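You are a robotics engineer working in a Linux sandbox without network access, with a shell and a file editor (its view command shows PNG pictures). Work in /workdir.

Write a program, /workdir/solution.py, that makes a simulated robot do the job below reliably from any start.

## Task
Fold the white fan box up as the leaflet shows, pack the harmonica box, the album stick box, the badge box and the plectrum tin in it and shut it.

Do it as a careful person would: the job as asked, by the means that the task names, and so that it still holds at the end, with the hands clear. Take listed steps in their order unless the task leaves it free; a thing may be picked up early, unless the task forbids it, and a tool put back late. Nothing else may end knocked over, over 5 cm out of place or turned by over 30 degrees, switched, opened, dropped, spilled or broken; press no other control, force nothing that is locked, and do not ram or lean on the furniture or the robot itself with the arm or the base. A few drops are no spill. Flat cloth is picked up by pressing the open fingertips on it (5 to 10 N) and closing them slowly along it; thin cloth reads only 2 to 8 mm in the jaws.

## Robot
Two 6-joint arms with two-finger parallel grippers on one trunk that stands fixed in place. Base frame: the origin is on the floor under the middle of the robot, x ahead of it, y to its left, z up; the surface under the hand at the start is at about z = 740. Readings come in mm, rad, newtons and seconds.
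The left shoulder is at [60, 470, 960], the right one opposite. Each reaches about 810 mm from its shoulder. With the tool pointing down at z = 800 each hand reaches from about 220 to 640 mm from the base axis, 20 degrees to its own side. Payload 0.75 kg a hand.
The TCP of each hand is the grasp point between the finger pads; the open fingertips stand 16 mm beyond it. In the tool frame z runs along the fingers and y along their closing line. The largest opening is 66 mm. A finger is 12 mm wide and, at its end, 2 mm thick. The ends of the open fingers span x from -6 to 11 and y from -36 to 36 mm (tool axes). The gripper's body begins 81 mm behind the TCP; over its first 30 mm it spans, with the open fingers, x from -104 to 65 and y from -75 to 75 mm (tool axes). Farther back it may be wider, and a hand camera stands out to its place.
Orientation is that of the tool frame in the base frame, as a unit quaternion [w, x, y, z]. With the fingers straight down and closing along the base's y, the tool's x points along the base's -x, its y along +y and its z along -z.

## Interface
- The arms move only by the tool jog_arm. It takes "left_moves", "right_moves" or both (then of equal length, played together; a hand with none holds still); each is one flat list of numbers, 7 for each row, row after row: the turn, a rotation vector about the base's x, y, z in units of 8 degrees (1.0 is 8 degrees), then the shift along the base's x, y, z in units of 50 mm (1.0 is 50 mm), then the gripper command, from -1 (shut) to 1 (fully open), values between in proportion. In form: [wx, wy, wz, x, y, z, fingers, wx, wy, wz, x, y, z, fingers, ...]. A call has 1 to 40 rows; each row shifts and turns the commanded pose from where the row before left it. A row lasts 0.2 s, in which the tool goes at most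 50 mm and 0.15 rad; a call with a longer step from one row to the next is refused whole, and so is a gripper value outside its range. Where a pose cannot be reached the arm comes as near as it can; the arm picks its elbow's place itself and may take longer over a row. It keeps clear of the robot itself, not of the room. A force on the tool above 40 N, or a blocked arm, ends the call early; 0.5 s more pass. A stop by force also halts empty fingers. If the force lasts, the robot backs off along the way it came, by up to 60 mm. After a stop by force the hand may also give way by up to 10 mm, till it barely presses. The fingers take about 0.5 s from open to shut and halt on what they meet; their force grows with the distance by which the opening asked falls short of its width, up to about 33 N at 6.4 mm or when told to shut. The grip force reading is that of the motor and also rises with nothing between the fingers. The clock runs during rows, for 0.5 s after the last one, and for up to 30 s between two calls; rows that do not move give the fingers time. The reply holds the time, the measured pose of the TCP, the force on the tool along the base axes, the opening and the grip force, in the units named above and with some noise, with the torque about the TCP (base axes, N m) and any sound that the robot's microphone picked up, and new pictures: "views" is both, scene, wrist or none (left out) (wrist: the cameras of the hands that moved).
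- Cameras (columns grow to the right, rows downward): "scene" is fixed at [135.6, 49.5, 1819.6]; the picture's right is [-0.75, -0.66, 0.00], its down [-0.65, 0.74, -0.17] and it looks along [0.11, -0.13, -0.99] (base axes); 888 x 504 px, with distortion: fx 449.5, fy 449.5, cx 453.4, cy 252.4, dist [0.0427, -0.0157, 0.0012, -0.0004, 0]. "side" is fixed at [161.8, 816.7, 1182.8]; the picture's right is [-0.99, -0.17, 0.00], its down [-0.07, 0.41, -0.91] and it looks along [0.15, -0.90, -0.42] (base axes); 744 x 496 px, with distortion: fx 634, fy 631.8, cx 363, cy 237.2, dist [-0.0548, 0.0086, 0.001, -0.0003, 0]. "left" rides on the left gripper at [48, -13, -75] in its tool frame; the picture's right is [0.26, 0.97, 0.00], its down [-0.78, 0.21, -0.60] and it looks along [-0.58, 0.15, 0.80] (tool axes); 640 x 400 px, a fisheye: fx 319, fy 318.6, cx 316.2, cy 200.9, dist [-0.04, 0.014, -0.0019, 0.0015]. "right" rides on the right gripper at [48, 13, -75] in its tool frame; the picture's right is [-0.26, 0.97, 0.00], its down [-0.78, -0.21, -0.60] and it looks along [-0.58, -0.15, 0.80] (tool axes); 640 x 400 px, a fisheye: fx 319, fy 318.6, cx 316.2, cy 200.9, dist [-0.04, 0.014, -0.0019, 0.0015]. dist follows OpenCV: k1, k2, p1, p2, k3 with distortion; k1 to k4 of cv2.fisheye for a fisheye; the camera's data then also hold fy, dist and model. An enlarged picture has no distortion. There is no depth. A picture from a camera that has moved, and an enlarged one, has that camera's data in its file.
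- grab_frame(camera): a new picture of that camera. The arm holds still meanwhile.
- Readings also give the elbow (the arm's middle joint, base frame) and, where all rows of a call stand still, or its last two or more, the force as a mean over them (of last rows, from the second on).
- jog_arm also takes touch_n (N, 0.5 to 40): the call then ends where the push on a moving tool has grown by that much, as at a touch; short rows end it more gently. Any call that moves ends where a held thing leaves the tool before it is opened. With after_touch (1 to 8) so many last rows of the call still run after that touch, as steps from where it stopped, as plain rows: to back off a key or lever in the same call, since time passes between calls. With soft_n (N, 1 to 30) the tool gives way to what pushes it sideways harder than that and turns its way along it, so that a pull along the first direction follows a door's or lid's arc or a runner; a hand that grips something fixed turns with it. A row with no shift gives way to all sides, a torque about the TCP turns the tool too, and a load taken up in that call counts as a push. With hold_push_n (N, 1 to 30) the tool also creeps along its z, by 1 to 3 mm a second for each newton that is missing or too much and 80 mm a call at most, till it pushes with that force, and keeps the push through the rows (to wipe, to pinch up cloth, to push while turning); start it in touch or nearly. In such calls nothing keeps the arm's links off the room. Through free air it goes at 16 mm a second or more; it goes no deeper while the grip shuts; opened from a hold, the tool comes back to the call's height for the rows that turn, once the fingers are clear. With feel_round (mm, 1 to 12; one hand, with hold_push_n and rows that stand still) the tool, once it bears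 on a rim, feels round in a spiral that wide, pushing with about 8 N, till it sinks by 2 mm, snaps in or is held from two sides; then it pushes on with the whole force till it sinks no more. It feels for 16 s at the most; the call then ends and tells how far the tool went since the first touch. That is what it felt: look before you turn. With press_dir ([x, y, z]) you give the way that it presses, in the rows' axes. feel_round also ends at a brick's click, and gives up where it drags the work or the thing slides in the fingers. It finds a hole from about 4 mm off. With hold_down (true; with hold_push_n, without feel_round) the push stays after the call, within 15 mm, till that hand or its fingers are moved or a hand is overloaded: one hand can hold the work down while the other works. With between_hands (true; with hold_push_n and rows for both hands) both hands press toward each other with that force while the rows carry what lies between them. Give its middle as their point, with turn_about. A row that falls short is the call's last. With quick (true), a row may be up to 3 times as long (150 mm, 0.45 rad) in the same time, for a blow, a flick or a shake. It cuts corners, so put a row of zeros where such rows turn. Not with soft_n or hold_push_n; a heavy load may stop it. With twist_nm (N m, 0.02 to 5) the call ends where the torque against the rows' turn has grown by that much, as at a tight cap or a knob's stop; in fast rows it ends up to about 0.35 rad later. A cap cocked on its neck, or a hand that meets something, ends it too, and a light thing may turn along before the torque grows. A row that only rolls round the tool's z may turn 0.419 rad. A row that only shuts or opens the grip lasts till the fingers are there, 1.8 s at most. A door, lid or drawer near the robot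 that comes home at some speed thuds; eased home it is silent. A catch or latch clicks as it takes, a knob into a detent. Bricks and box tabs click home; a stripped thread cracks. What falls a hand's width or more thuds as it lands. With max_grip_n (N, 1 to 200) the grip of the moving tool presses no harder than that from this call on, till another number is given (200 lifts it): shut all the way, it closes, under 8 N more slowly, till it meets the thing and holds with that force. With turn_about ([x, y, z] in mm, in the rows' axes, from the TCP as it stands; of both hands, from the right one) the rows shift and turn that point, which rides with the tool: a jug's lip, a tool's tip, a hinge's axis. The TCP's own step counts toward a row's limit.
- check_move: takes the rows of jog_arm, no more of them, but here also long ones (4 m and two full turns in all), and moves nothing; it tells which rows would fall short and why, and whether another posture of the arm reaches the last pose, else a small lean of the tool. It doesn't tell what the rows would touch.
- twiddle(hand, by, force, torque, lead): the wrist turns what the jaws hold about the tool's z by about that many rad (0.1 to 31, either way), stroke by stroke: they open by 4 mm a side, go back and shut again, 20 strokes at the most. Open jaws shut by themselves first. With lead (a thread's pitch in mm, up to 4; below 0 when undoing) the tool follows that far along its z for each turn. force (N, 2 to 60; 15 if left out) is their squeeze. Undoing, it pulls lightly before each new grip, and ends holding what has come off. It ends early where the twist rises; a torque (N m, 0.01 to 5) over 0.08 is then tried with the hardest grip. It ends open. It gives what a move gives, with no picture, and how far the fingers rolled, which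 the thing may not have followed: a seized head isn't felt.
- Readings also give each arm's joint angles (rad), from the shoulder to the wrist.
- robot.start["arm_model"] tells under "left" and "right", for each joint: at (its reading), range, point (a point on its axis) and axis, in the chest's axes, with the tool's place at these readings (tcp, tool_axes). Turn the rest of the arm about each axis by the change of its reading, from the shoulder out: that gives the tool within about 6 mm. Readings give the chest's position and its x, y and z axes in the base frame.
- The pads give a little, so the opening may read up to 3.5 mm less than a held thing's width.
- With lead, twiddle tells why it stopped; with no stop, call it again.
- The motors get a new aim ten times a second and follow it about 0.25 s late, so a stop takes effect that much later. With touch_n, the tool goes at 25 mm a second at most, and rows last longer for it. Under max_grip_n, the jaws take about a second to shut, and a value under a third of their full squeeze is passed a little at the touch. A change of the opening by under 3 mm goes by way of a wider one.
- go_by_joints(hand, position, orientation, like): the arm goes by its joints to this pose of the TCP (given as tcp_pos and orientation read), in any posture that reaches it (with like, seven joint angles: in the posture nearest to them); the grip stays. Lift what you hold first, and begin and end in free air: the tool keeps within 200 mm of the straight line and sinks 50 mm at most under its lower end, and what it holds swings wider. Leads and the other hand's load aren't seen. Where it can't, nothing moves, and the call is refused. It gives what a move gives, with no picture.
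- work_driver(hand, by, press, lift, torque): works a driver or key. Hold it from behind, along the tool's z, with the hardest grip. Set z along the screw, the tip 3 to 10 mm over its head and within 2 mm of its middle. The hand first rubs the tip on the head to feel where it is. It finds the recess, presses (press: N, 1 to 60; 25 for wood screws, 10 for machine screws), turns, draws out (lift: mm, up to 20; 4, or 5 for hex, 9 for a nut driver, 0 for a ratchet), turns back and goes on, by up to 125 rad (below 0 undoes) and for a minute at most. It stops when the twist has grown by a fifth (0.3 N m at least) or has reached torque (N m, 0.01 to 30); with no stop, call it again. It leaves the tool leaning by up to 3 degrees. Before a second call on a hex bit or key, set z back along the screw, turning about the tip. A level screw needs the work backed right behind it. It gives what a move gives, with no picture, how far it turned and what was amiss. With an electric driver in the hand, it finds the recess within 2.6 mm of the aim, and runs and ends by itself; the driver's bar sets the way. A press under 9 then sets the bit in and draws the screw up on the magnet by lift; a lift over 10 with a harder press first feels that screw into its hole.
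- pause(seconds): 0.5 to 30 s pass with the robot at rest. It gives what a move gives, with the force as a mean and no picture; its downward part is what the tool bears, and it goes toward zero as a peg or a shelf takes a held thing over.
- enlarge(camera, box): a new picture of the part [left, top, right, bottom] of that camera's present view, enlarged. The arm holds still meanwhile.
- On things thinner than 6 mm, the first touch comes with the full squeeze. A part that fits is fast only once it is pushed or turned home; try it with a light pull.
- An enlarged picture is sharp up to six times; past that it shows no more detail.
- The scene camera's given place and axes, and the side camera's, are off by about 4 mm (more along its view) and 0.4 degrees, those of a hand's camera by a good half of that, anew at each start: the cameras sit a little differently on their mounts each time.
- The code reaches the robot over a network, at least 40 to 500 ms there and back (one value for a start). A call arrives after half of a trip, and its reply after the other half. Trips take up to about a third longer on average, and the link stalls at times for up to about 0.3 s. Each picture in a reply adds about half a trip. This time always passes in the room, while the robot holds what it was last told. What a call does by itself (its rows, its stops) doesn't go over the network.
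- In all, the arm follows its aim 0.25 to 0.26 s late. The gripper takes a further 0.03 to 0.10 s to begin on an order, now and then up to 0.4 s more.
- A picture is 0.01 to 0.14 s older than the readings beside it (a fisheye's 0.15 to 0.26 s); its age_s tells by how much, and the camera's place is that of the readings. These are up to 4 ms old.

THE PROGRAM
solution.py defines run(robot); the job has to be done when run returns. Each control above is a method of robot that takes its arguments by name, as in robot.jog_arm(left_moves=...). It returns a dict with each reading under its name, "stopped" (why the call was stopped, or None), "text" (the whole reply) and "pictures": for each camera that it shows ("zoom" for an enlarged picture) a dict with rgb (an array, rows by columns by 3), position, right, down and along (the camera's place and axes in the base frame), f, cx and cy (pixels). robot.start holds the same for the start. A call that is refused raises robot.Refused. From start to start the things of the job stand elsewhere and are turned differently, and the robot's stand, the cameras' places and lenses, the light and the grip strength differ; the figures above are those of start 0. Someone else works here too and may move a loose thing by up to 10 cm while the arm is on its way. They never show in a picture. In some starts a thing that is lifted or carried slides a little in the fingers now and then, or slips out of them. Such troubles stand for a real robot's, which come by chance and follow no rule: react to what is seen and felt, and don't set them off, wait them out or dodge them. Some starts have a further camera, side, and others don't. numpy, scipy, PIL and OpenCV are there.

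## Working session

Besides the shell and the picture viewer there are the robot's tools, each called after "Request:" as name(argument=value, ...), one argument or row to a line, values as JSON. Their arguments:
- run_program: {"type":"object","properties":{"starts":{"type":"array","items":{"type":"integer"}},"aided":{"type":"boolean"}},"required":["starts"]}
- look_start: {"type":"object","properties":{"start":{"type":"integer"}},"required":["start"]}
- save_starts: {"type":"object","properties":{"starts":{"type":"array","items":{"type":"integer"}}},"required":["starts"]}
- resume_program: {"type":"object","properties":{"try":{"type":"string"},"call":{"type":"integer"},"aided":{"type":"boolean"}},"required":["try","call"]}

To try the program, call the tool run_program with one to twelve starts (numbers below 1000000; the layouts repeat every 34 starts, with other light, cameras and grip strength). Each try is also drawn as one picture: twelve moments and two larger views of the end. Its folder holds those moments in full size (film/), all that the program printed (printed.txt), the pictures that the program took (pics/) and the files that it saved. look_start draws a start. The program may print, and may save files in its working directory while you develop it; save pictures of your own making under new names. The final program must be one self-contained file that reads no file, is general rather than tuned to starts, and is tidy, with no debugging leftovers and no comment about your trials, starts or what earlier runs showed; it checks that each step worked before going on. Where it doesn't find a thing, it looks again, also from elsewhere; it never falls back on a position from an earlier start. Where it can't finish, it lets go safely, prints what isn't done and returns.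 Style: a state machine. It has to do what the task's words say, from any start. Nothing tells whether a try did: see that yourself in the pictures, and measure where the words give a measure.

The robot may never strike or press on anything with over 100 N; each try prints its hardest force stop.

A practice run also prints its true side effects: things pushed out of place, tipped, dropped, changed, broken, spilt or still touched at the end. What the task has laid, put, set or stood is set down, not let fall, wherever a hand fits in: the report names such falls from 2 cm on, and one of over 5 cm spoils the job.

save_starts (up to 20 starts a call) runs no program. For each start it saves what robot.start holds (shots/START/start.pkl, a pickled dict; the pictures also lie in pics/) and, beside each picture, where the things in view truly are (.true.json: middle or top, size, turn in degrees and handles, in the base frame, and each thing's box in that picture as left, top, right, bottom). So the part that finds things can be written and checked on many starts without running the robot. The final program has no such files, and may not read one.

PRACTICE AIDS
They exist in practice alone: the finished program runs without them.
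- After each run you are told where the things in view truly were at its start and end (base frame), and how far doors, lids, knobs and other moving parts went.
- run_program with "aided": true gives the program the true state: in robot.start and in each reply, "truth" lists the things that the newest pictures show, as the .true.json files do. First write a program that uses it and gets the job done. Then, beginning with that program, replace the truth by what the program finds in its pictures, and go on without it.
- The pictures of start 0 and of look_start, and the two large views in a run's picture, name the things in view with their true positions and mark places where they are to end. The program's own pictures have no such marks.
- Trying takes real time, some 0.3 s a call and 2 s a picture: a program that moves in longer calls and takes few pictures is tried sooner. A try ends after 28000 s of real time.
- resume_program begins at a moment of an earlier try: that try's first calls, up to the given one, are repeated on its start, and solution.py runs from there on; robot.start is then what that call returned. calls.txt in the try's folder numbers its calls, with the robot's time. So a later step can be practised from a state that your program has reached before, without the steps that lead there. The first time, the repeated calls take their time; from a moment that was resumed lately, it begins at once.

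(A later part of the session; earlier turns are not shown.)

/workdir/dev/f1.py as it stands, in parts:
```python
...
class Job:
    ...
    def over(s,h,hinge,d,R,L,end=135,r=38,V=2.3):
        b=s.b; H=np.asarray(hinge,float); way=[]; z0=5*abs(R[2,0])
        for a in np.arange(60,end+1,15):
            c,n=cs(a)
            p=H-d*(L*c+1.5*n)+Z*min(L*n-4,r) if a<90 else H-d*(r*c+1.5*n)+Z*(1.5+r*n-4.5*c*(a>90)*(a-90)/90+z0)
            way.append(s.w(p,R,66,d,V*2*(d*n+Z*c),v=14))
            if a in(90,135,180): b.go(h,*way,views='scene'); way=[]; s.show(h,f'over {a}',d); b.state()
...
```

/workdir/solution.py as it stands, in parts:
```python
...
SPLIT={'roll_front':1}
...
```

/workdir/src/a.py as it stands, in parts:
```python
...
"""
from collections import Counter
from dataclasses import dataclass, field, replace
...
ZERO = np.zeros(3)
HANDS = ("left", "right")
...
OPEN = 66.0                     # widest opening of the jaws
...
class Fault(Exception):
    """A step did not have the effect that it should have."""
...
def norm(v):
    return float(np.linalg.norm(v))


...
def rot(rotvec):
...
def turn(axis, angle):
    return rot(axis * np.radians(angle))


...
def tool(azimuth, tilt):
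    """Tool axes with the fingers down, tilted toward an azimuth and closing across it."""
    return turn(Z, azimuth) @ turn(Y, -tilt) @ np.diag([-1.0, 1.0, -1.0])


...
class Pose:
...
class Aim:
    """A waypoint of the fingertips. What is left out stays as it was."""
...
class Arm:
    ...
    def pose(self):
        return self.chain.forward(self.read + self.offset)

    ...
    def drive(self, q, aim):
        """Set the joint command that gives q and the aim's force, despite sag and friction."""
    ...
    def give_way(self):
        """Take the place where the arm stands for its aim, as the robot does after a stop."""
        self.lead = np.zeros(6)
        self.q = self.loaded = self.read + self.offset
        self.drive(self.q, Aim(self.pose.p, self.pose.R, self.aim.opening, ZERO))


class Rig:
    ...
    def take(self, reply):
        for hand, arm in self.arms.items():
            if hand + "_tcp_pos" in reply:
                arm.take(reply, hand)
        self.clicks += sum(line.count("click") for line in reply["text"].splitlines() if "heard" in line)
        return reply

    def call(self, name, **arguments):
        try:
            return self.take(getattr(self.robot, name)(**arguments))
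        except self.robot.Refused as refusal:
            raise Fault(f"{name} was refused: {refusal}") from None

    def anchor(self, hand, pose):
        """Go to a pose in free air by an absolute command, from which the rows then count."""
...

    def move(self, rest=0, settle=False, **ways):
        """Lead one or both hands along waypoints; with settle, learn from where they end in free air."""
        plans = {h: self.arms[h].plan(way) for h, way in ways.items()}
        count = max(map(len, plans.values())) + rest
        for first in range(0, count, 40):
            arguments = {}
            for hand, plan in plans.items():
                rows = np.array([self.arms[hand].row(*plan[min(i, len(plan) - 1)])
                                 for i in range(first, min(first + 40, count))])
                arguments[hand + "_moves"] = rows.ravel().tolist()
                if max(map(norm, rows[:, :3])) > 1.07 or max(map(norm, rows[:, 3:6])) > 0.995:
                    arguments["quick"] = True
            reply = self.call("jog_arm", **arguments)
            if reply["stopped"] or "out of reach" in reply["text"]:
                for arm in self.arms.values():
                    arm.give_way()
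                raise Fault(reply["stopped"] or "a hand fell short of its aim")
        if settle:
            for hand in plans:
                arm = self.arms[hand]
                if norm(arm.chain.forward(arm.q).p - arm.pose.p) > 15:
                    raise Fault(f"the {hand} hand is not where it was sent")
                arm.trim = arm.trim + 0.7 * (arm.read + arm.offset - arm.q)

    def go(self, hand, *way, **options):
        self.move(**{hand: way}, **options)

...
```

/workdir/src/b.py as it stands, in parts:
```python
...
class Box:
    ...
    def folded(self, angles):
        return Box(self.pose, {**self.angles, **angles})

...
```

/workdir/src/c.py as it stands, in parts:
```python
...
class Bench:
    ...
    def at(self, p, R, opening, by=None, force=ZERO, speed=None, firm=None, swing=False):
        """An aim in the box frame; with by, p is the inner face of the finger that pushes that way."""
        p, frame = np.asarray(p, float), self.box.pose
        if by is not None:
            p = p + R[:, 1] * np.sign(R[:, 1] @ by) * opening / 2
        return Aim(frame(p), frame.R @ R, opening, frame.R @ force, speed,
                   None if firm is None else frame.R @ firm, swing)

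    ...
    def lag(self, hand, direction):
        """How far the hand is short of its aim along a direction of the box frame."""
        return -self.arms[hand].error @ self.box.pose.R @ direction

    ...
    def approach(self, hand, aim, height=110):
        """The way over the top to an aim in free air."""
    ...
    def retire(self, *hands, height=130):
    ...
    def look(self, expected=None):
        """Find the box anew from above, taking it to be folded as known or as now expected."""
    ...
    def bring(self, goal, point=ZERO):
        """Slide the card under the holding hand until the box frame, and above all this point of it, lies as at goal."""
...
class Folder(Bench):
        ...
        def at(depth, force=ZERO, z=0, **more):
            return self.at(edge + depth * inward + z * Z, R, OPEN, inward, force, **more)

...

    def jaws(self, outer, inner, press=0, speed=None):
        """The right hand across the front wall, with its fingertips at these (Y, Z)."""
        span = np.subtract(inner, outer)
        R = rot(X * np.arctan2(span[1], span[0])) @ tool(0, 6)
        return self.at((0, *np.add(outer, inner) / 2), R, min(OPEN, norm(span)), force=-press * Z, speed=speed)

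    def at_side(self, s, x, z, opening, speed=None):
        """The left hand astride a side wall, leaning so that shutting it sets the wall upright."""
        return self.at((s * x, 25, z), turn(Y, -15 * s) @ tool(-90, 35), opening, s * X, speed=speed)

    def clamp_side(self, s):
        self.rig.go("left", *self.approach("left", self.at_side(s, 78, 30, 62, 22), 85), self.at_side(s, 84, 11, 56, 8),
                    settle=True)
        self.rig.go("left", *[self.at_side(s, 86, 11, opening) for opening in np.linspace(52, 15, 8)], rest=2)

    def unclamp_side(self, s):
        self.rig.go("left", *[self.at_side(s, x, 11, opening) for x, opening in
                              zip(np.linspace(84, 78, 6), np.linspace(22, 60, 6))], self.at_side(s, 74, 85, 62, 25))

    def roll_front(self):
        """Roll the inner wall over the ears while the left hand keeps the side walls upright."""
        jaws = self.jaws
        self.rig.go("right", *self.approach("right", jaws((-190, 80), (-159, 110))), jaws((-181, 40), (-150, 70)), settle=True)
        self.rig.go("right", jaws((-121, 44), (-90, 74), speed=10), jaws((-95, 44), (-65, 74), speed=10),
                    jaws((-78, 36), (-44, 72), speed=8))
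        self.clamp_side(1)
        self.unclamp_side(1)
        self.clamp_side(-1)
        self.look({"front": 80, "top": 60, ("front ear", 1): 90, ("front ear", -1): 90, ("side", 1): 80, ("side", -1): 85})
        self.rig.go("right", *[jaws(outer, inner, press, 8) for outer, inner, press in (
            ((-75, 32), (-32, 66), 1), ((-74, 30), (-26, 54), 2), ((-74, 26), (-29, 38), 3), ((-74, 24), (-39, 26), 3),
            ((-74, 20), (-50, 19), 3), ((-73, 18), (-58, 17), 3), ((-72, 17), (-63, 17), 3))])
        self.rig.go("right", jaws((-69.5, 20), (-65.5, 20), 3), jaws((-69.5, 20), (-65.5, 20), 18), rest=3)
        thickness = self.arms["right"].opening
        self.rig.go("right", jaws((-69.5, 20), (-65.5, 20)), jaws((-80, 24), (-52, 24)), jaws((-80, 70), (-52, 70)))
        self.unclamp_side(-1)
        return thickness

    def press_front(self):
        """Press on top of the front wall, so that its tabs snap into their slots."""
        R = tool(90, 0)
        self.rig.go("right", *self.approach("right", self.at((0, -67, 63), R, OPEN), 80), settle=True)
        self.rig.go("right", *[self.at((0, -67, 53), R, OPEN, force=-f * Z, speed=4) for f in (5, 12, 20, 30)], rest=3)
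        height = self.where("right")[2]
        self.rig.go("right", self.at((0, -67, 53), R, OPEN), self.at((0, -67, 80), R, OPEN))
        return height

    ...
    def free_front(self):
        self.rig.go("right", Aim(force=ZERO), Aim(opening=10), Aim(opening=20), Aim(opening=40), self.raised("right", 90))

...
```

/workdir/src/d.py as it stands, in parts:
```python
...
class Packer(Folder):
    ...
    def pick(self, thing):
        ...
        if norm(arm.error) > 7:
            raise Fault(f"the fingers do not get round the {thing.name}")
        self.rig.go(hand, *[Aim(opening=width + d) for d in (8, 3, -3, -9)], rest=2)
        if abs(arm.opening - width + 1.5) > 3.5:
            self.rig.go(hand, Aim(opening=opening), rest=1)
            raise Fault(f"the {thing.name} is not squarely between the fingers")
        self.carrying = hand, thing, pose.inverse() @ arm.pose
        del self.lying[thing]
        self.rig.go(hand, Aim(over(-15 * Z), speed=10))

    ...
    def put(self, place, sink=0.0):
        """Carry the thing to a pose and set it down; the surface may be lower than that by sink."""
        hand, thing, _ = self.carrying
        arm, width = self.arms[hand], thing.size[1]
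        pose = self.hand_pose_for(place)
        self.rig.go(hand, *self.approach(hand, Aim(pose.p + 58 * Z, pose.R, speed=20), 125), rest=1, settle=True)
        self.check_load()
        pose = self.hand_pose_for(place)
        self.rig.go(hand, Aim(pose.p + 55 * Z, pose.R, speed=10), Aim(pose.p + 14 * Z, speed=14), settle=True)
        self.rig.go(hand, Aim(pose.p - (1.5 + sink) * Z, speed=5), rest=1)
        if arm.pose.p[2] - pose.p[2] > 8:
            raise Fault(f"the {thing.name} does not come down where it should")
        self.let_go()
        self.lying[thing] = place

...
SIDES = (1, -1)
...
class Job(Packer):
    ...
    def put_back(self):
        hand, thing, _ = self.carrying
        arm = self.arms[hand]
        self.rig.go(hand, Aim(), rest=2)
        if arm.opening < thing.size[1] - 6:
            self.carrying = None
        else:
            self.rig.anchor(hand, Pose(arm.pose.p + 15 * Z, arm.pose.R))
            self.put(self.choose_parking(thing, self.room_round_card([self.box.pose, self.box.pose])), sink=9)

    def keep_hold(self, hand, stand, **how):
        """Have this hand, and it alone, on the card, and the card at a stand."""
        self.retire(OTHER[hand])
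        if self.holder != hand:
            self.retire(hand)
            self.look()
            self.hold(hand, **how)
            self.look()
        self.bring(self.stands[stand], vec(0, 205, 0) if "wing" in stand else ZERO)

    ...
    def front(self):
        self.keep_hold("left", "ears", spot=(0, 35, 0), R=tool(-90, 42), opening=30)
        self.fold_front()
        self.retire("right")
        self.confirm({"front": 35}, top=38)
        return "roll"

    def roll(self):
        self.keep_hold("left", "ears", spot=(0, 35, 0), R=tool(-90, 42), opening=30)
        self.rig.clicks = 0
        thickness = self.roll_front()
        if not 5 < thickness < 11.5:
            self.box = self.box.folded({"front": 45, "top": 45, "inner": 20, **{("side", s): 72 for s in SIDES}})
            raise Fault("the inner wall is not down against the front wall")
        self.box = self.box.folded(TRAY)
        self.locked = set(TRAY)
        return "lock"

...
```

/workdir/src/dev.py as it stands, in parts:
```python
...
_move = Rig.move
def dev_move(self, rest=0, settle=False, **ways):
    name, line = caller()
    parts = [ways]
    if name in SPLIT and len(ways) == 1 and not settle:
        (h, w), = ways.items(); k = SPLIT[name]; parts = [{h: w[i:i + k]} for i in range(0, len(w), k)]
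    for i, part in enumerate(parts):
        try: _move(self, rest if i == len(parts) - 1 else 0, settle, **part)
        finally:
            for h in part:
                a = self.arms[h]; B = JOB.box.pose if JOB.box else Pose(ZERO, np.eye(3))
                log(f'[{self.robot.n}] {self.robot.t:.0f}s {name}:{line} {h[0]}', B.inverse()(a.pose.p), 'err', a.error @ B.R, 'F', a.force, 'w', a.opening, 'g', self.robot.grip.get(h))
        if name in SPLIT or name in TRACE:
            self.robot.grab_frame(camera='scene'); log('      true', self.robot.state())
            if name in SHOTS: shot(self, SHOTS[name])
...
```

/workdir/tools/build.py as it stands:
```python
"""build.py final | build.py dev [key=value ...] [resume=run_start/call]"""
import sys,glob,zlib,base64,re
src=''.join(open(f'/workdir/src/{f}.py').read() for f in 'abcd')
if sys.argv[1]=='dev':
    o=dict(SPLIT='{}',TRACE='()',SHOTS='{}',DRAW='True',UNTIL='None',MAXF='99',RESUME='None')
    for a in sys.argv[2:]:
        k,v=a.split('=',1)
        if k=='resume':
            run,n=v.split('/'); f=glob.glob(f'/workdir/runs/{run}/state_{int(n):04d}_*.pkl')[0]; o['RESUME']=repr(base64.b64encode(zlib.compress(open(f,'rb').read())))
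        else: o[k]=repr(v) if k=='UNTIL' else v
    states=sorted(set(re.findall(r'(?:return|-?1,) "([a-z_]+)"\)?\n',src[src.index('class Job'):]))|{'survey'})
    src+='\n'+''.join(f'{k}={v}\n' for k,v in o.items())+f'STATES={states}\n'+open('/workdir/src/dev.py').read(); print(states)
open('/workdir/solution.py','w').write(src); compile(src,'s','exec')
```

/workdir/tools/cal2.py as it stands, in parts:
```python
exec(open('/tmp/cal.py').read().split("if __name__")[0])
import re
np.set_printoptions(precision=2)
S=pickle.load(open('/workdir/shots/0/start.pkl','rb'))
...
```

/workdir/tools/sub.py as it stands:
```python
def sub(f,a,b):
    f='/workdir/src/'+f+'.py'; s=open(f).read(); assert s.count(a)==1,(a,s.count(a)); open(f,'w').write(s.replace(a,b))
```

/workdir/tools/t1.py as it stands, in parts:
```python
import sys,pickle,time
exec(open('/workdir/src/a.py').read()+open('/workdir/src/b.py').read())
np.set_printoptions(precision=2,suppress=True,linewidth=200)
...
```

```bash
cd /workdir
for s in 5; do echo S$s; sed -n '/=== roll/,$p' runs/056_start$s/log.txt | sed 's/ rbe=[0-9]* \| lbe=[0-9]*/ /g; s/ g [0-9.]*$//' | cut -c1-175 | sed -n 1,32p; done;  sed -n '/^\[222\] look/,$p' runs/056_start0/log.txt | sed 's/ rbe=[0-9]* \| lbe=[0-9]*/ /g; s/ g [0-9.]*$//' | cut -c1-150; grep -n "heard\|FAULT\| g [1-9][0-9]" runs/056_start0/log.txt | cut -c1-150 | head; grep "bring\|look" runs/056_start8/log.txt | cut -c1-110 | head -40
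```

```text
S5
=== roll [125] 212s
[126] 218s roll_front:1007 r [  -0.5 -162.6   54.9] err [-0.5  2.9 -0.1] F [-0.9  0.2  0.3] w 43.5
      true [390.0, -79.0, 750.0] 1.0 t0 wt=36 fw=33  rs=57 ls=58 lfe=62
[129] 220s roll_front:1008 r [   2.4 -107.6   59.7] err [ 2.4 -2.1  0.7] F [-2.  -2.5  1.8] w 43.5
      true [390.0, -79.0, 750.0] 1.0 t0 iw=2 wt=59 fw=52 rfe=68  lfe=68 rs=57
[132] 222s roll_front:1008 r [  2.2 -83.5  59.6] err [ 2.2 -3.5  0.6] F [-2.7 -2.6  1.8] w 43.4
      true [390.0, -79.0, 750.0] 1.0 t0 wt=64 iw=3 fw=68 rfe=88 lfe=88  rs=58
[135] 223s roll_front:1008 r [  2.8 -64.8  54.5] err [ 2.8 -3.8  0.5] F [-2.9 -3.1  3.2] w 49.6
      true [390.0, -79.0, 750.0] 1.0 t0 wt=62 iw=3 fw=84 rfe=109 lfe=109  rs=60
[138] 228s clamp_side:996 l [108.5  24.1  16.4] err [-2.6 -0.9 -1.9] F [-2.1  3.3  1.4] w 55.6
      true [391.0, -72.0, 750.0] 1.0 t0 wt=62 rs=60 iw=4 fw=80 rfe=102 lfe=102 ls=60
[140] 231s clamp_side:998 l [95.8 27.3 14.2] err [2.5 2.3 1.3] F [ 4.4 -3.3 -0.5] w 15.7
      true [394.0, -66.0, 750.0] -1.0 t0 wt=64 iw=4 rs=88 fw=75 rfe=88 lfe=95 ls=60
[142] 234s unclamp_side:1001 l [102.6  22.5  92.3] err [-1.4 -2.5 -0.8] F [-0.4 -0.1 -2.2] w 62.1
      true [394.0, -66.0, 750.0] -1.0 t0 wt=64 iw=4 fw=75 rfe=85 rs=76 lfe=95 ls=60
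[144] 237s clamp_side:996 l [-112.6   26.7   19.6] err [-1.6  1.7  1.3] F [0.9 0.6 2.3] w 56.3
      true [394.0, -65.0, 750.0] -1.0 t0 wt=64 ls=60 iw=4 fw=75  rfe=85 lfe=95 rs=76
[146] 240s clamp_side:998 l [-97.7  22.7  13.5] err [-4.4 -2.3  0.6] F [-3.8  3.1  2.3] w 14.9
      true [386.0, -58.0, 750.0] 4.0 t0 ls=87 wt=65 iw=4 fw=69  lfe=87 rfe=82 rs=72
[148] look [384.9 -56.6] 4.4 s+=72 s-=85 fe+=81 fe-=90 be+=63 be-=40 front=69 top=69 236/0.89 236/0.91 cpu 0.3
      true [386.0, -58.0, 750.0] 4.0 t0 ls=87 wt=65 iw=4 fw=69  lfe=87 rfe=82 rs=72
[149] 242s roll_front:1014 r [  5.2 -58.1  50.4] err [ 5.2 -4.6  1.4] F [-1.6 -3.4  4.1] w 54.9
      true [388.0, -55.0, 750.0] 4.0 t0 wt=66 ls=86 iw=5 fw=88 lfe=91  rfe=113 rs=74
[152] 244s roll_front:1014 r [  5.5 -53.6  47. ] err [ 5.5 -3.6  5. ] F [-1.7 -4.4  8.4] w 54.5
      true [388.0, -53.0, 750.0] 4.0 t0 wt=74 ls=87 iw=9 fw=91 lfe=95 rfe=124  rs=82
[155] 245s roll_front:1014 r [  5.8 -51.2  44.5] err [ 5.8  0.3 12.5] F [-6.1 -6.3 18.3] w 46.8
      true [388.0, -53.0, 750.0] 4.0 t0 wt=84 ls=88 iw=11 fw=91 lfe=96 rfe=125  rs=92
[158] 247s roll_front:1014 r [  6.8 -47.9  48.9] err [ 6.8  8.6 23.9] F [-6.6 -7.6 25.9] w 38.0
      true [389.0, -53.0, 750.0] 4.0 t0 ls=88 wt=84 iw=12 fw=91 rfe=125 lfe=95  rs=92
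[161] 249s roll_front:1014 r [  7.3 -47.9  50.4] err [ 7.3 14.1 30.9] F [-7.3 -8.6 29.8] w 37.4
      true [390.0, -53.0, 750.0] 4.0 t0 ls=88 wt=83 iw=13 fw=91 rfe=124 lfe=95  rs=92
[164] 250s roll_front:1014 r [  7.4 -48.3  50.6] err [ 7.4 17.2 33.1] F [-6.4 -4.4 29.5] w 37.5
[222] look [404.9 -87.5] 4.5 s-=85 s+=76 fe+=90 fe-=90 be+=55 be-=47 front=73 top=64 180/0.80 180/0.80 cpu 0.4
      true [409.0, -85.0, 750.0] 5.0 t0 wt=59 iw=19 ls=85 fw=73  rfe=85 lfe=87 rs=77
[223] 373s roll_front:1014 r [  5.6 -56.2  50.3] err [ 5.6 -2.7  1.3] F [-1.2 -1.9  2. ] w 54.5
      true [409.0, -85.0, 750.0] 5.0 t0 wt=59 iw=20 ls=85 fw=87  rfe=106 lfe=89 rs=79
[226] 375s roll_front:1014 r [  5.9 -51.8  44.4] err [ 5.9 -1.8  2.4] F [-1.2 -3.3  4.9] w 54.5
      true [409.0, -84.0, 750.0] 5.0 t0 wt=65 iw=26 ls=86 fw=91  rfe=114 lfe=94 rs=85
[229] 377s roll_front:1014 r [  6.2 -49.1  38.9] err [6.2 2.4 6.9] F [-1.9 -1.7  9.1] w 46.5
      true [409.0, -84.0, 750.0] 5.0 t0 wt=77 iw=30 ls=88 fw=91 rfe=108  lfe=94 rs=92
[232] 378s roll_front:1014 r [  2.  -53.9  25.9] err [2.  2.6 0.9] F [-1.6 -0.7  4.6] w 35.7
      true [409.0, -84.0, 750.0] 5.0 t0 iw=50 wt=89 fw=88 ls=89 rfe=89 lfe=89  rs=89
[235] 380s roll_front:1014 r [  1.2 -58.4  20.2] err [1.2 3.6 0.7] F [-1.1 -0.8  3.2] w 27.5
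      true [409.0, -83.0, 750.0] 5.0 t0 iw=64 fw=89 wt=95 ls=90 rfe=90 lfe=90  rs=90
[238] 382s roll_front:1014 r [  0.9 -59.5  19.6] err [0.9 6.  2.1] F [-0.9 -2.9  4.5] w 19.9
      true [409.0, -83.0, 750.0] 5.0 t0 iw=78 fw=90 wt=85 ls=90 lfe=90 rfe=90  rs=89
[241] 384s roll_front:1014 r [  1.6 -62.9  19.8] err [1.6 4.6 2.8] F [1.5 2.6 2.3] w 12.3
      true [409.0, -82.0, 750.0] 5.0 t0 iw=105 fw=90 wt=70 ls=90 lfe=90 rfe=90  rs=88
[244] 386s roll_front:1017 r [  0.4 -64.8  19.7] err [ 0.4  2.7 -0.3] F [ 2.2  2.1 -1.9] w 10.7
      true [409.0, -84.0, 751.0] 4.0 t0 iw=107 fw=90 wt=70 ls=90 lfe=90 rfe=90  rs=88
[247] 388s roll_front:1017 r [ -0.7 -66.2  19.1] err [-0.7  1.3 -0.9] F [ 2.4  3.2 16.7] w 8.3
      true [409.0, -84.0, 751.0] 4.0 t0 iw=107 fw=90 wt=73 ls=90 lfe=90 rfe=90  rs=88
[250] 390s roll_front:1019 r [  1.9 -67.   20.2] err [1.9 0.5 0.2] F [-0.4  1.1 -1.4] w 8.3
      true [411.0, -85.0, 751.0] 4.0 t0 iw=106 fw=90 wt=74 ls=90 lfe=90 rfe=90  rs=88
[253] 391s roll_front:1019 r [  1.3 -66.   22.3] err [ 1.3  0.  -1.7] F [-0.2 -0.1 -1.7] w 28.1
      true [411.0, -85.0, 751.0] 4.0 t0 iw=103 fw=90 wt=76 ls=89 lfe=90 rfe=90  rs=88
[256] 393s roll_front:1019 r [ -4.4 -72.2  53.2] err [ -4.4  -6.2 -16.8] F [  2.5   0.3 -12.2] w 28.1
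      true [411.0, -85.0, 751.0] 4.0 t0 wt=76 ls=89 iw=103 fw=90 lfe=90  rfe=90 rs=88
[259] 396s unclamp_side:1001 l [-106.    23.4   92.2] err [-2.1 -1.6 -0.8] F [-1.1  0.7 -2.6] w 61.8
      true [412.0, -84.0, 750.0] 4.0 t0 wt=76 iw=103 fw=90 lfe=90 rfe=90 ls=89  rs=88
=== lock [260] 396s
[261] 398s retire:832 l [-106.    23.4  128.7] err [-2.1 -1.6 -1.3] F [-0.7  1.  -1.3] w 61.8
[263] 402s retire:832 r [ -0.8 -63.5 128.1] err [-0.8  2.5 -1.9] F [ 0.7  1.  -1. ] w 28.1
[265] look [409.1 -87.2] 4.1 be+=54 be-=51 285/0.75 285/0.75 cpu 0.3
      true [412.0, -84.0, 750.0] 4.0 t0 ls=89 lfe=90 wt=76  fw=90 iw=103
[266] 408s press_front:1026 r [ -0.1 -69.1  62.2] err [-0.1 -2.1 -0.8] F [0.8 0.  1.1] w 66.2
   heard: click, click
[267] 410s press_front:1027 r [ -0.1 -69.3  54.2] err [-0.1 -2.3  1.2] F [-1.2 -0.3 30.5] w 65.3
[268] 412s press_front:1029 r [  1.4 -68.4  80.1] err [ 1.4 -1.4  0.1] F [-0.6 -0.6 -1.5] w 65.7
=== tuck [268] 412s
END 268 412.0 [412.0, -84.0, 750.0] 4.0 t0 ls=89 lfe=90 wt=76  fw=90 iw=103
37:[58] 82s pick:1267 l [-55.7 448.8   7.3] err [-0.5  0.6 -0.4] F [ 1.6 -1.1  4.7] w 31.0 g 31.2
38:[59] 83s pick:1273 l [-53.  442.2  21.1] err [ 0.3 -0.1 -0.2] F [ 0.2  0.1 -2.5] w 31.0 g 31.1
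40:[60] 88s put:1304 l [115.5 393.4  64.4] err [-1.2  0.4 -1.6] F [ 0.8 -1.  -0.3] w 31.0 g 31.0
42:[62] 89s put:1307 l [116.7 393.1  21.6] err [0.2 1.  0. ] F [ 0.4 -0.7  0.4] w 31.0 g 31.1
43:[63] 91s put:1308 l [119.4 393.1   7.1] err [ 2.9  1.  10. ] F [-6.4  2.4 11.6] w 31.0 g 30.7
176:[179] 307s roll_front:1014 r [  7.9 -45.4  48.5] err [ 7.9 11.1 23.5] F [-8.8 -5.6 26.3] w 39.1 g 13.0
179:[182] 309s roll_front:1014 r [  8.2 -45.3  48.8] err [0. 0. 0.] F [-5.6 -6.1 26.4] w 38.6 g 30.9
180:FAULT a hand fell short of its aim
228:[238] 382s roll_front:1014 r [  0.9 -59.5  19.6] err [0.9 6.  2.1] F [-0.9 -2.9  4.5] w 19.9 g 28.0
230:[241] 384s roll_front:1014 r [  1.6 -62.9  19.8] err [1.6 4.6 2.8] F [1.5 2.6 2.3] w 12.3 g 17.6
[4] look [ 510.7 -174.1] -0.0  337/0.89 337/0.89 cpu 0.2
[37] look [ 510.7 -174.1] -0.0  339/0.89 339/0.89 cpu 0.2
[41] look [ 519.3 -179.8] -0.0  337/0.89 337/0.89 cpu 0.2
[69] look [ 519.3 -179.8] -0.0  338/0.89 338/0.89 cpu 0.2
[72] look [ 519.3 -179.8] -0.0  311/0.93 311/0.93 cpu 0.2
[73] 104s bring:877 r [-12.4  67.4   8.6] err [ 7.2 -9.5  2.5] F [ 6.4  1.1 28.6] w 50.0 g 0.1
[74] look [509.8 -88.1] -3.7  317/0.93 317/0.93 cpu 0.2
[75] 107s bring:877 r [-15.8 -11.5   8.6] err [ 3.5 -6.   2.1] F [ 3.5 -0.5 30.1] w 50.0 g 0.1
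[76] look [499.9 -75.7] -3.7  315/0.93 315/0.93 cpu 0.2
[77] 109s bring:877 r [-12.3 -18.3   9. ] err [ 0.3 -0.1  2.6] F [ 1.6  2.8 29.8] w 49.7 g 0.0
[78] look [495.5 -71.8] -3.2  313/0.93 313/0.93 cpu 0.2
[79] 111s bring:877 r [ -7.3 -23.    8.9] err [-2.7  2.1  2.5] F [ 4.4  3.  25.3] w 50.0 g 0.0
[80] look [495.7 -72.3] -3.1  314/0.93 314/0.93 cpu 0.2
[83] look [495.9 -72.4] -3.1  339/0.89 339/0.89 cpu 0.2
[86] look [495.8 -73. ] -3.1  302/0.88 302/0.88 cpu 0.2
[87] 125s bring:877 l [-5.8 34.   8.2] err [-3.8 -1.4  1.7] F [-0.1 -1.6 28.3] w 50.2 g 0.9
[88] look [490.  -75.9] -2.7  298/0.87 299/0.88 cpu 0.2
[89] 128s bring:877 l [ 3.5 39.4  8.5] err [-2.3 -0.4  1.9] F [-1.8  3.6 29.8] w 49.9 g 0.0
[90] look [492.2 -74.4] -2.2  304/0.88 304/0.88 cpu 0.1
[91] 130s bring:877 l [ 7.  38.8  8.3] err [0.1 0.  1.8] F [ 5.2 -1.5 31.2] w 50.3 g 0.5
[92] look [496.2 -74.6] -1.8  306/0.88 306/0.88 cpu 0.2
[103] look [495.9 -74.7] -1.3 s-=66 272/0.90 272/0.90 cpu 0.2
[104] 154s bring:877 l [-84.7  14.7   8.3] err [3.1 2.1 1.8] F [ 3.1 -0.9 28.8] w 50.4 g 0.6
[105] look [424.3 -95.1] 0.2 s-=65 281/0.90 281/0.90 cpu 0.2
[106] 156s bring:877 l [-33.   34.5   8.3] err [-0.7  0.6  1.8] F [ 2.6 -1.4 25.6] w 50.0 g 0.1
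[107] look [406.9 -98.1] 0.2 s-=64 282/0.90 282/0.90 cpu 0.2
[118] look [405.1 -99.3] -0.9 s-=65 s+=65 261/0.97 261/0.97 cpu 0.2
[125] look [406.1 -99.1] -0.8 s-=62 s+=62 fe+=60 fe-=60 254/0.86 254/0.86 cpu 0.2
[128] look [406.3 -99.3] -0.8 s-=62 s+=62 fe+=60 fe-=60 278/0.86 278/0.86 cpu 0.2
[131] look [406.6 -98.9] -0.8 s-=62 s+=62 fe+=59 fe-=60 251/0.93 251/0.93 cpu 0.2
[138] look [407.2 -98.4] -1.0 s-=59 s+=62 fe+=59 fe-=58 be+=62 be-=60 273/0.93 273/0.92 cpu 0.3
[141] look [407.8 -98. ] -0.8 s-=59 s+=63 fe+=59 fe-=58 be+=62 be-=60 300/0.85 301/0.86 cpu 0.3
[144] look [408.4 -98.4] -0.8 s-=59 s+=62 fe+=59 fe-=58 be+=62 be-=42 250/0.85 250/0.85 cpu 0.3
[158] look [407.4 -98.4] -0.7 s-=56 s+=56 fe+=60 fe-=60 be+=62 be-=43 front=36 top=33 244/0.89 243/0.88 cpu 0.
[181] look [402.2 -84.2] 2.6 s-=85 s+=75 fe+=90 fe-=90 be+=57 be-=43 front=73 top=70 207/0.96 204/0.95 cpu 0.3
[206] look [400.3 -81.7] 2.0 s-=85 s+=68 fe+=73 fe-=90 be+=56 be-=43 front=68 top=64 191/0.70 193/0.71 cpu 0.3
[209] look [400.  -81.6] 2.0 s-=81 s+=68 fe+=71 fe-=82 be+=56 be-=43 front=49 top=81 182/0.82 217/0.90 cpu 0.3
[210] 336s bring:877 l [12.9 17.9  8.6] err [-1.8  1.8  1.9] F [ 1.3 -2.9 27.6] w 30.0 g 0.4
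[211] look [406.9 -98.8] 0.3 s-=68 s+=67 fe+=69 fe-=71 be+=56 be-=43 front=47 top=81 247/0.91 245/0.86 cpu 0.4
[234] look [400.1 -80.3] 3.2 s-=85 s+=70 fe+=81 fe-=90 be+=56 be-=43 front=71 top=70 188/0.87 187/0.86 cpu 0.4
```

```bash
cd /workdir
for s in 8 16 5; do grep -B9 -A1 "STOP.*held" runs/056_start$s/log.txt | sed 's/ rbe=[0-9]* \| lbe=[0-9]*/ /g' | cut -c1-150; echo; done; grep -A2 "STOP.*reach" runs/056_start8/log.txt | cut -c1-200
```

```text
      true [392.0, -79.0, 750.0] 3.0 t0 wt=43 ls=86 iw=36 fw=69  rfe=81 lfe=87 rs=70
[235] 367s roll_front:1014 r [  5.9 -54.7  52. ] err [ 5.9 -1.2  3. ] F [ 0.6 -2.7  3.2] w 54.7 g 0.9
      true [393.0, -78.0, 750.0] 3.0 t0 wt=44 ls=87 iw=37 fw=86  lfe=89 rfe=109 rs=73
[238] 368s roll_front:1014 r [  7.2 -49.3  50.9] err [7.2 0.7 8.9] F [-3.3 -4.9 13.1] w 54.8 g 1.2
      true [394.0, -76.0, 750.0] 3.0 t0 wt=44 ls=87 iw=39 fw=91  lfe=98 rfe=118 rs=76
[241] 369s roll_front:1014 r [  8.  -44.4  49.4] err [ 8.   7.1 17.4] F [-5.7 -6.5 18.5] w 46.8 g 0.3
      true [394.0, -75.0, 750.0] 3.0 t0 wt=49 ls=86 iw=43 fw=93 lfe=143  rfe=125 rs=84
[244] 370s roll_front:1014 r [  9.  -44.8  52.2] err [ 9.  11.7 27.2] F [-6.8 -9.8 27.9] w 41.2 g 22.8
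      true [394.0, -75.0, 750.0] 3.0 t0 ls=85 iw=60 wt=36 fw=93 lfe=135  rfe=124 rs=84
  STOP stopped in row 1 (left hand): the held thing left the tool; the commanded pose is now the measured one []
[247] 372s roll_front:1014 r [ 14.9 -47.8  57.2] err [0. 0. 0.] F [ 2.2 -2.2  5.9] w 25.1 g 4.8

      true [384.0, -61.0, 750.0] 4.0 t0 wt=56 ls=87 iw=20 fw=76  rfe=86 lfe=88 rs=77
[245] 356s roll_front:1014 r [  3.1 -54.1  49.8] err [ 3.1 -0.6  0.8] F [-3.2 -3.1  3.2] w 54.7 g 0.5
      true [386.0, -58.0, 750.0] 4.0 t0 wt=56 ls=86 iw=21 fw=88  rfe=105 lfe=91 rs=79
[248] 357s roll_front:1014 r [  4.3 -49.   44.7] err [4.3 1.  2.7] F [-1.5 -3.4  4.1] w 54.7 g 0.4
      true [386.0, -54.0, 750.0] 4.0 t0 wt=62 ls=86 iw=28 fw=91  rfe=111 lfe=94 rs=84
[251] 359s roll_front:1014 r [ -0.1 -48.9  31.4] err [-0.1  2.6 -0.6] F [-0.6 -1.6  3.1] w 46.5 g 0.2
      true [384.0, -54.0, 750.0] 4.0 t0 wt=89 iw=30 ls=89 fw=89 lfe=90 rfe=92  rs=89
[254] 360s roll_front:1014 r [ -0.9 -50.7  26.3] err [-0.9  5.8  1.3] F [-0.9 -1.2  5.2] w 33.8 g 1.5
      true [384.0, -55.0, 750.0] 4.0 t0 iw=41 wt=96 ls=90 fw=88 lfe=90 rfe=90  rs=90
  STOP stopped in row 1 (right hand): the held thing left the tool; the commanded pose is now the measured one []
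[257] 362s roll_front:1014 r [ -1.1 -55.7  21.7] err [0. 0. 0.] F [1.4 2.9 3.9] w 25.7 g 3.3

      true [390.0, -71.0, 750.0] 2.0 t0 wt=65 ls=86 iw=4 fw=79  rfe=87 lfe=88 rs=80
[213] 310s roll_front:1014 r [  3.6 -55.3  48.8] err [ 3.6 -1.8 -0.2] F [-1.1 -3.4  2.2] w 54.6 g 0.0
      true [392.0, -66.0, 750.0] 3.0 t0 wt=67 ls=88 iw=5 fw=90  lfe=92 rfe=105 rs=82
[216] 312s roll_front:1014 r [  3.6 -50.7  44.1] err [ 3.6 -0.7  2.1] F [-1.5 -3.1  4.9] w 53.8 g 0.1
      true [392.0, -62.0, 750.0] 3.0 t0 wt=79 ls=88 iw=9 fw=91 lfe=92 rfe=106  rs=87
[219] 313s roll_front:1014 r [  3.3 -50.1  35.2] err [3.3 1.4 3.2] F [-1.5 -1.4  5.7] w 46.9 g 0.4
      true [392.0, -62.0, 750.0] 3.0 t0 wt=98 ls=90 iw=14 fw=91 rfe=93 lfe=92  rs=91
[222] 314s roll_front:1014 r [ -0.4 -51.1  26.5] err [-0.4  5.4  1.5] F [-0.3 -0.8  5.9] w 34.1 g 1.6
      true [391.0, -66.0, 750.0] 2.0 t0 wt=98 iw=36 ls=90 fw=90 lfe=90 rfe=91  rs=91
  STOP stopped in row 1 (right hand): the held thing left the tool; the commanded pose is now the measured one []
[225] 315s roll_front:1014 r [ -1.  -54.7  21.1] err [0. 0. 0.] F [1.1 2.7 2.2] w 26.9 g 3.1

  STOP None ['right hand out of reach, approached as far as the arm can: row 1 (row 1: the arm would meet the other arm; short by 3.0 mm and 0.017 rad)']
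[197] 312s roll_front:1014 r [ -1.6 -58.3  20.6] err [0. 0. 0.] F [-1.  -0.2  4.6] w 20.0 g 28.4
FAULT a hand fell short of its aim
```

```bash
cd /workdir && python3 - <<'E'
exec(open('tools/sub.py').read())
s=open('src/a.py').read()
a=s.index('    def move(self, rest=0'); b=s.index('        if settle:\n')
s=s[:a]+'''    def move(self, rest=0, settle=False, loaded=False, **ways):
        """Lead one or both hands along waypoints; with settle, learn from where they end in free air.

        Card that slides out of the jaws also stops a call, which matters only to a loaded hand.
        """
        plans = {h: self.arms[h].plan(way) for h, way in ways.items()}
        done, count = 0, max(map(len, plans.values())) + rest
        while done < count:
            arguments = {}
            for hand, plan in plans.items():
                rows = np.array([self.arms[hand].row(*plan[min(i, len(plan) - 1)])
                                 for i in range(done, min(done + 40, count))])
                arguments[hand + "_moves"] = rows.ravel().tolist()
                if max(map(norm, rows[:, :3])) > 1.07 or max(map(norm, rows[:, 3:6])) > 0.995:
                    arguments["quick"] = True
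            reply = self.call("jog_arm", **arguments)
            if reply["stopped"]:
                for arm in self.arms.values():
                    arm.give_way()
                if loaded or "left the tool" not in reply["stopped"]:
                    raise Fault(reply["stopped"])
                row = re.search(r"row (\\d+)", reply["stopped"])
                done, count = done + (int(row[1]) if row else len(rows)), count + (count < done + 200)
                continue
            for mm, rad in re.findall(r"short by ([\\d.]+) mm and ([\\d.]+) rad", reply["text"]):
                if float(mm) > 6 or float(rad) > 0.07:
                    raise Fault("a hand fell short of its aim")
            done += len(rows)
'''+s[b:]
s=s.replace("done, count = done + (int(row[1]) if row else len(rows)), count + (count < done + 200)","done += max(1, int(row[1]) - 1) if row else len(rows)")
s=s.replace('from collections import Counter','import re\nfrom collections import Counter')
open('src/a.py','w').write(s)
sub('a','''        self.drive(self.q, Aim(self.pose.p, self.pose.R, self.aim.opening, ZERO))
''','''        self.aim, self.command = Aim(self.pose.p, self.pose.R, self.aim.opening, ZERO), self.read
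''')
sub('dev','def dev_move(self, rest=0, settle=False, **ways):','def dev_move(self, rest=0, settle=False, loaded=False, **ways):')
sub('dev','0, settle, **part)','0, settle, loaded, **part)')
sub('dev',"if name in SPLIT and len(ways) == 1 and not settle:\n        (h, w), = ways.items(); k = SPLIT[name]; parts = [{h: w[i:i + k]} for i in range(0, len(w), k)]","if name in SPLIT and not settle:\n        k = SPLIT[name]; parts = [{h: w[i:i + k] or [Aim()] for h, w in ways.items()} for i in range(0, max(map(len, ways.values())), k)]")
sub('d','''                for hand, arm in self.arms.items():
                    if hand not in self.resting:
                        self.rig.go(hand, Aim(opening=min(OPEN, max(arm.aim.opening, arm.opening + 14))), rest=2)
                        self.rig.anchor(hand, Pose(arm.pose(-25 * Z), arm.pose.R))
                self.resting = set()
                self.retire(*HANDS, height=170)
''','''                for hand, arm in self.arms.items():
                    if hand not in self.resting:
                        self.rig.go(hand, Aim(arm.pose.p, arm.pose.R, force=ZERO),
                                    Aim(opening=min(OPEN, max(arm.aim.opening, arm.opening + 14))), Aim(),
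                                    Aim(arm.pose(-25 * Z), speed=10))
                    self.resting.discard(hand)
                    self.retire(hand, height=170)
''')
sub('d','''            self.rig.anchor(hand, Pose(arm.pose.p + 15 * Z, arm.pose.R))
''','')
sub('d','''speed=20), 125), rest=1, settle=True)''','''speed=20), 125), rest=1, settle=True, loaded=True)''')
sub('d','''Aim(pose.p + 14 * Z, speed=14), settle=True)''','''Aim(pose.p + 14 * Z, speed=14), settle=True, loaded=True)''')
sub('d','''Aim(over(-15 * Z), speed=10))''','''Aim(over(-15 * Z), speed=10), loaded=True)''')
s=open('src/c.py').read()
a=s.index('    def jaws('); b=s.index('    def press_front')
s=s[:a]+'''    def jaws(self, outer, inner, press=0, speed=None):
        """The right hand across the front wall, with its fingertips at these (Y, Z)."""
        span = np.subtract(inner, outer)
        R = rot(X * np.arctan2(span[1], span[0])) @ tool(0, 3)
        return self.at((6, *np.add(outer, inner) / 2), R, min(OPEN, norm(span)), force=-press * Z, speed=speed)

    def at_side(self, s, x, z, opening, press=0, speed=None):
        """The left hand astride a side wall, leaning so that shutting it sets the wall upright."""
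        return self.at((s * x, 28, z), turn(Y, -15 * s) @ tool(-90, 35), opening, s * X, -press * Z, speed)

    def clamp_side(self, s):
        """Pin the floor with the inner fingertip, and bring the wall up with the outer one."""
        self.rig.go("left", *self.approach("left", self.at_side(s, 76, 30, 62, speed=22), 85),
                    self.at_side(s, 82, 13, 56, speed=8), settle=True)
        self.rig.go("left", self.at_side(s, 84, 6, 56, speed=5),
                    *[self.at_side(s, 84, 6, opening, 12) for opening in np.linspace(56, 16, 9)], rest=2)

    def unclamp_side(self, s):
        self.rig.go("left", *[self.at_side(s, 84, 6, opening, 12) for opening in np.linspace(21, 50, 6)],
                    self.at_side(s, 84, 6, 54), self.at_side(s, 80, 16, 60, speed=8), self.at_side(s, 74, 85, 62, speed=25))

    def roll_front(self):
        """Roll the inner wall over the ears; returns how thick the wall then is.

        The ears of side walls that lean out stand too high and get dragged inward. So the roll
        halts with the inner wall level, and the left hand sets each side wall upright to free its ear.
        """
        jaws = self.jaws
        self.rig.go("right", *self.approach("right", jaws((-190, 80), (-159, 110))), jaws((-181, 40), (-150, 70)), settle=True)
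        self.rig.go("right", jaws((-121, 44), (-90, 74), speed=10), jaws((-95, 44), (-65, 74), speed=10),
                    jaws((-78, 36), (-44, 72), speed=8), jaws((-74, 33), (-32, 66), speed=8), jaws((-74, 33), (-28, 60), speed=5))
        self.clamp_side(1)
        self.unclamp_side(1)
        self.clamp_side(-1)
        self.look({"front": 88, "top": 70, "inner": 8, **{(name, s): 88 for name in ("side", "front ear") for s in (1, -1)}})
        pin = [replace(self.arms["left"].aim)]
        self.rig.move(left=pin, right=[jaws(outer, inner, press, 8) for outer, inner, press in (
            ((-74, 30), (-26, 54), 2), ((-74, 26), (-29, 38), 3), ((-74, 24), (-39, 26), 3))])
        if self.lag("right", -Z) > 12:
            self.rig.go("right", jaws((-76, 33), (-30, 62), speed=10), jaws((-100, 50), (-60, 85), speed=12))
            self.unclamp_side(-1)
            return np.inf
        self.rig.move(left=pin, right=[jaws(outer, inner, press, 8) for outer, inner, press in (
            ((-74, 20), (-50, 19), 3), ((-73, 18), (-58, 17), 3), ((-72, 17), (-63, 17), 3),
            ((-69.5, 20), (-65.5, 20), 3), ((-69.5, 20), (-65.5, 20), 18))], rest=3)
        thickness = self.arms["right"].opening
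        self.unclamp_side(-1)
        self.retire("left")
        self.free_front()
        return thickness

'''+s[b:]
open('src/c.py','w').write(s)
sub('d','''self.box.folded({"front": 45, "top": 45, "inner": 20, **{("side", s): 72 for s in SIDES}})''','''self.box.folded({"front": 50, "top": 52, "inner": 15, **{
                (name, s): 68 for name in ("side", "front ear") for s in SIDES}})''')
sub('d','''        self.keep_hold("left", "ears", spot=(0, 35, 0), R=tool(-90, 42), opening=30)
        self.rig.clicks = 0
''','''        self.keep_hold("left", None, spot=(0, 35, 0), R=tool(-90, 42), opening=30)
        if norm(self.box.pose.p - self.stands["ears"].p) > 12:
            self.bring(self.stands["ears"])
        self.rig.clicks = 0
''')
sub('d','''        self.bring(self.stands[stand], vec''','''        if stand:
            self.bring(self.stands[stand], vec''')
E
python3 tools/build.py dev UNTIL=pack MAXF=1 SPLIT="{'roll_front':1}" TRACE="('clamp_side','unclamp_side','tuck_back_ear','raise_by_wing','fold_back_and_flap')"
```

```text
['back', 'back_ears', 'calibrate', 'clear', 'front', 'front_ears', 'lock', 'pack', 'plan', 'roll', 'shut', 'sides', 'survey', 'tuck', 'wings']
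```

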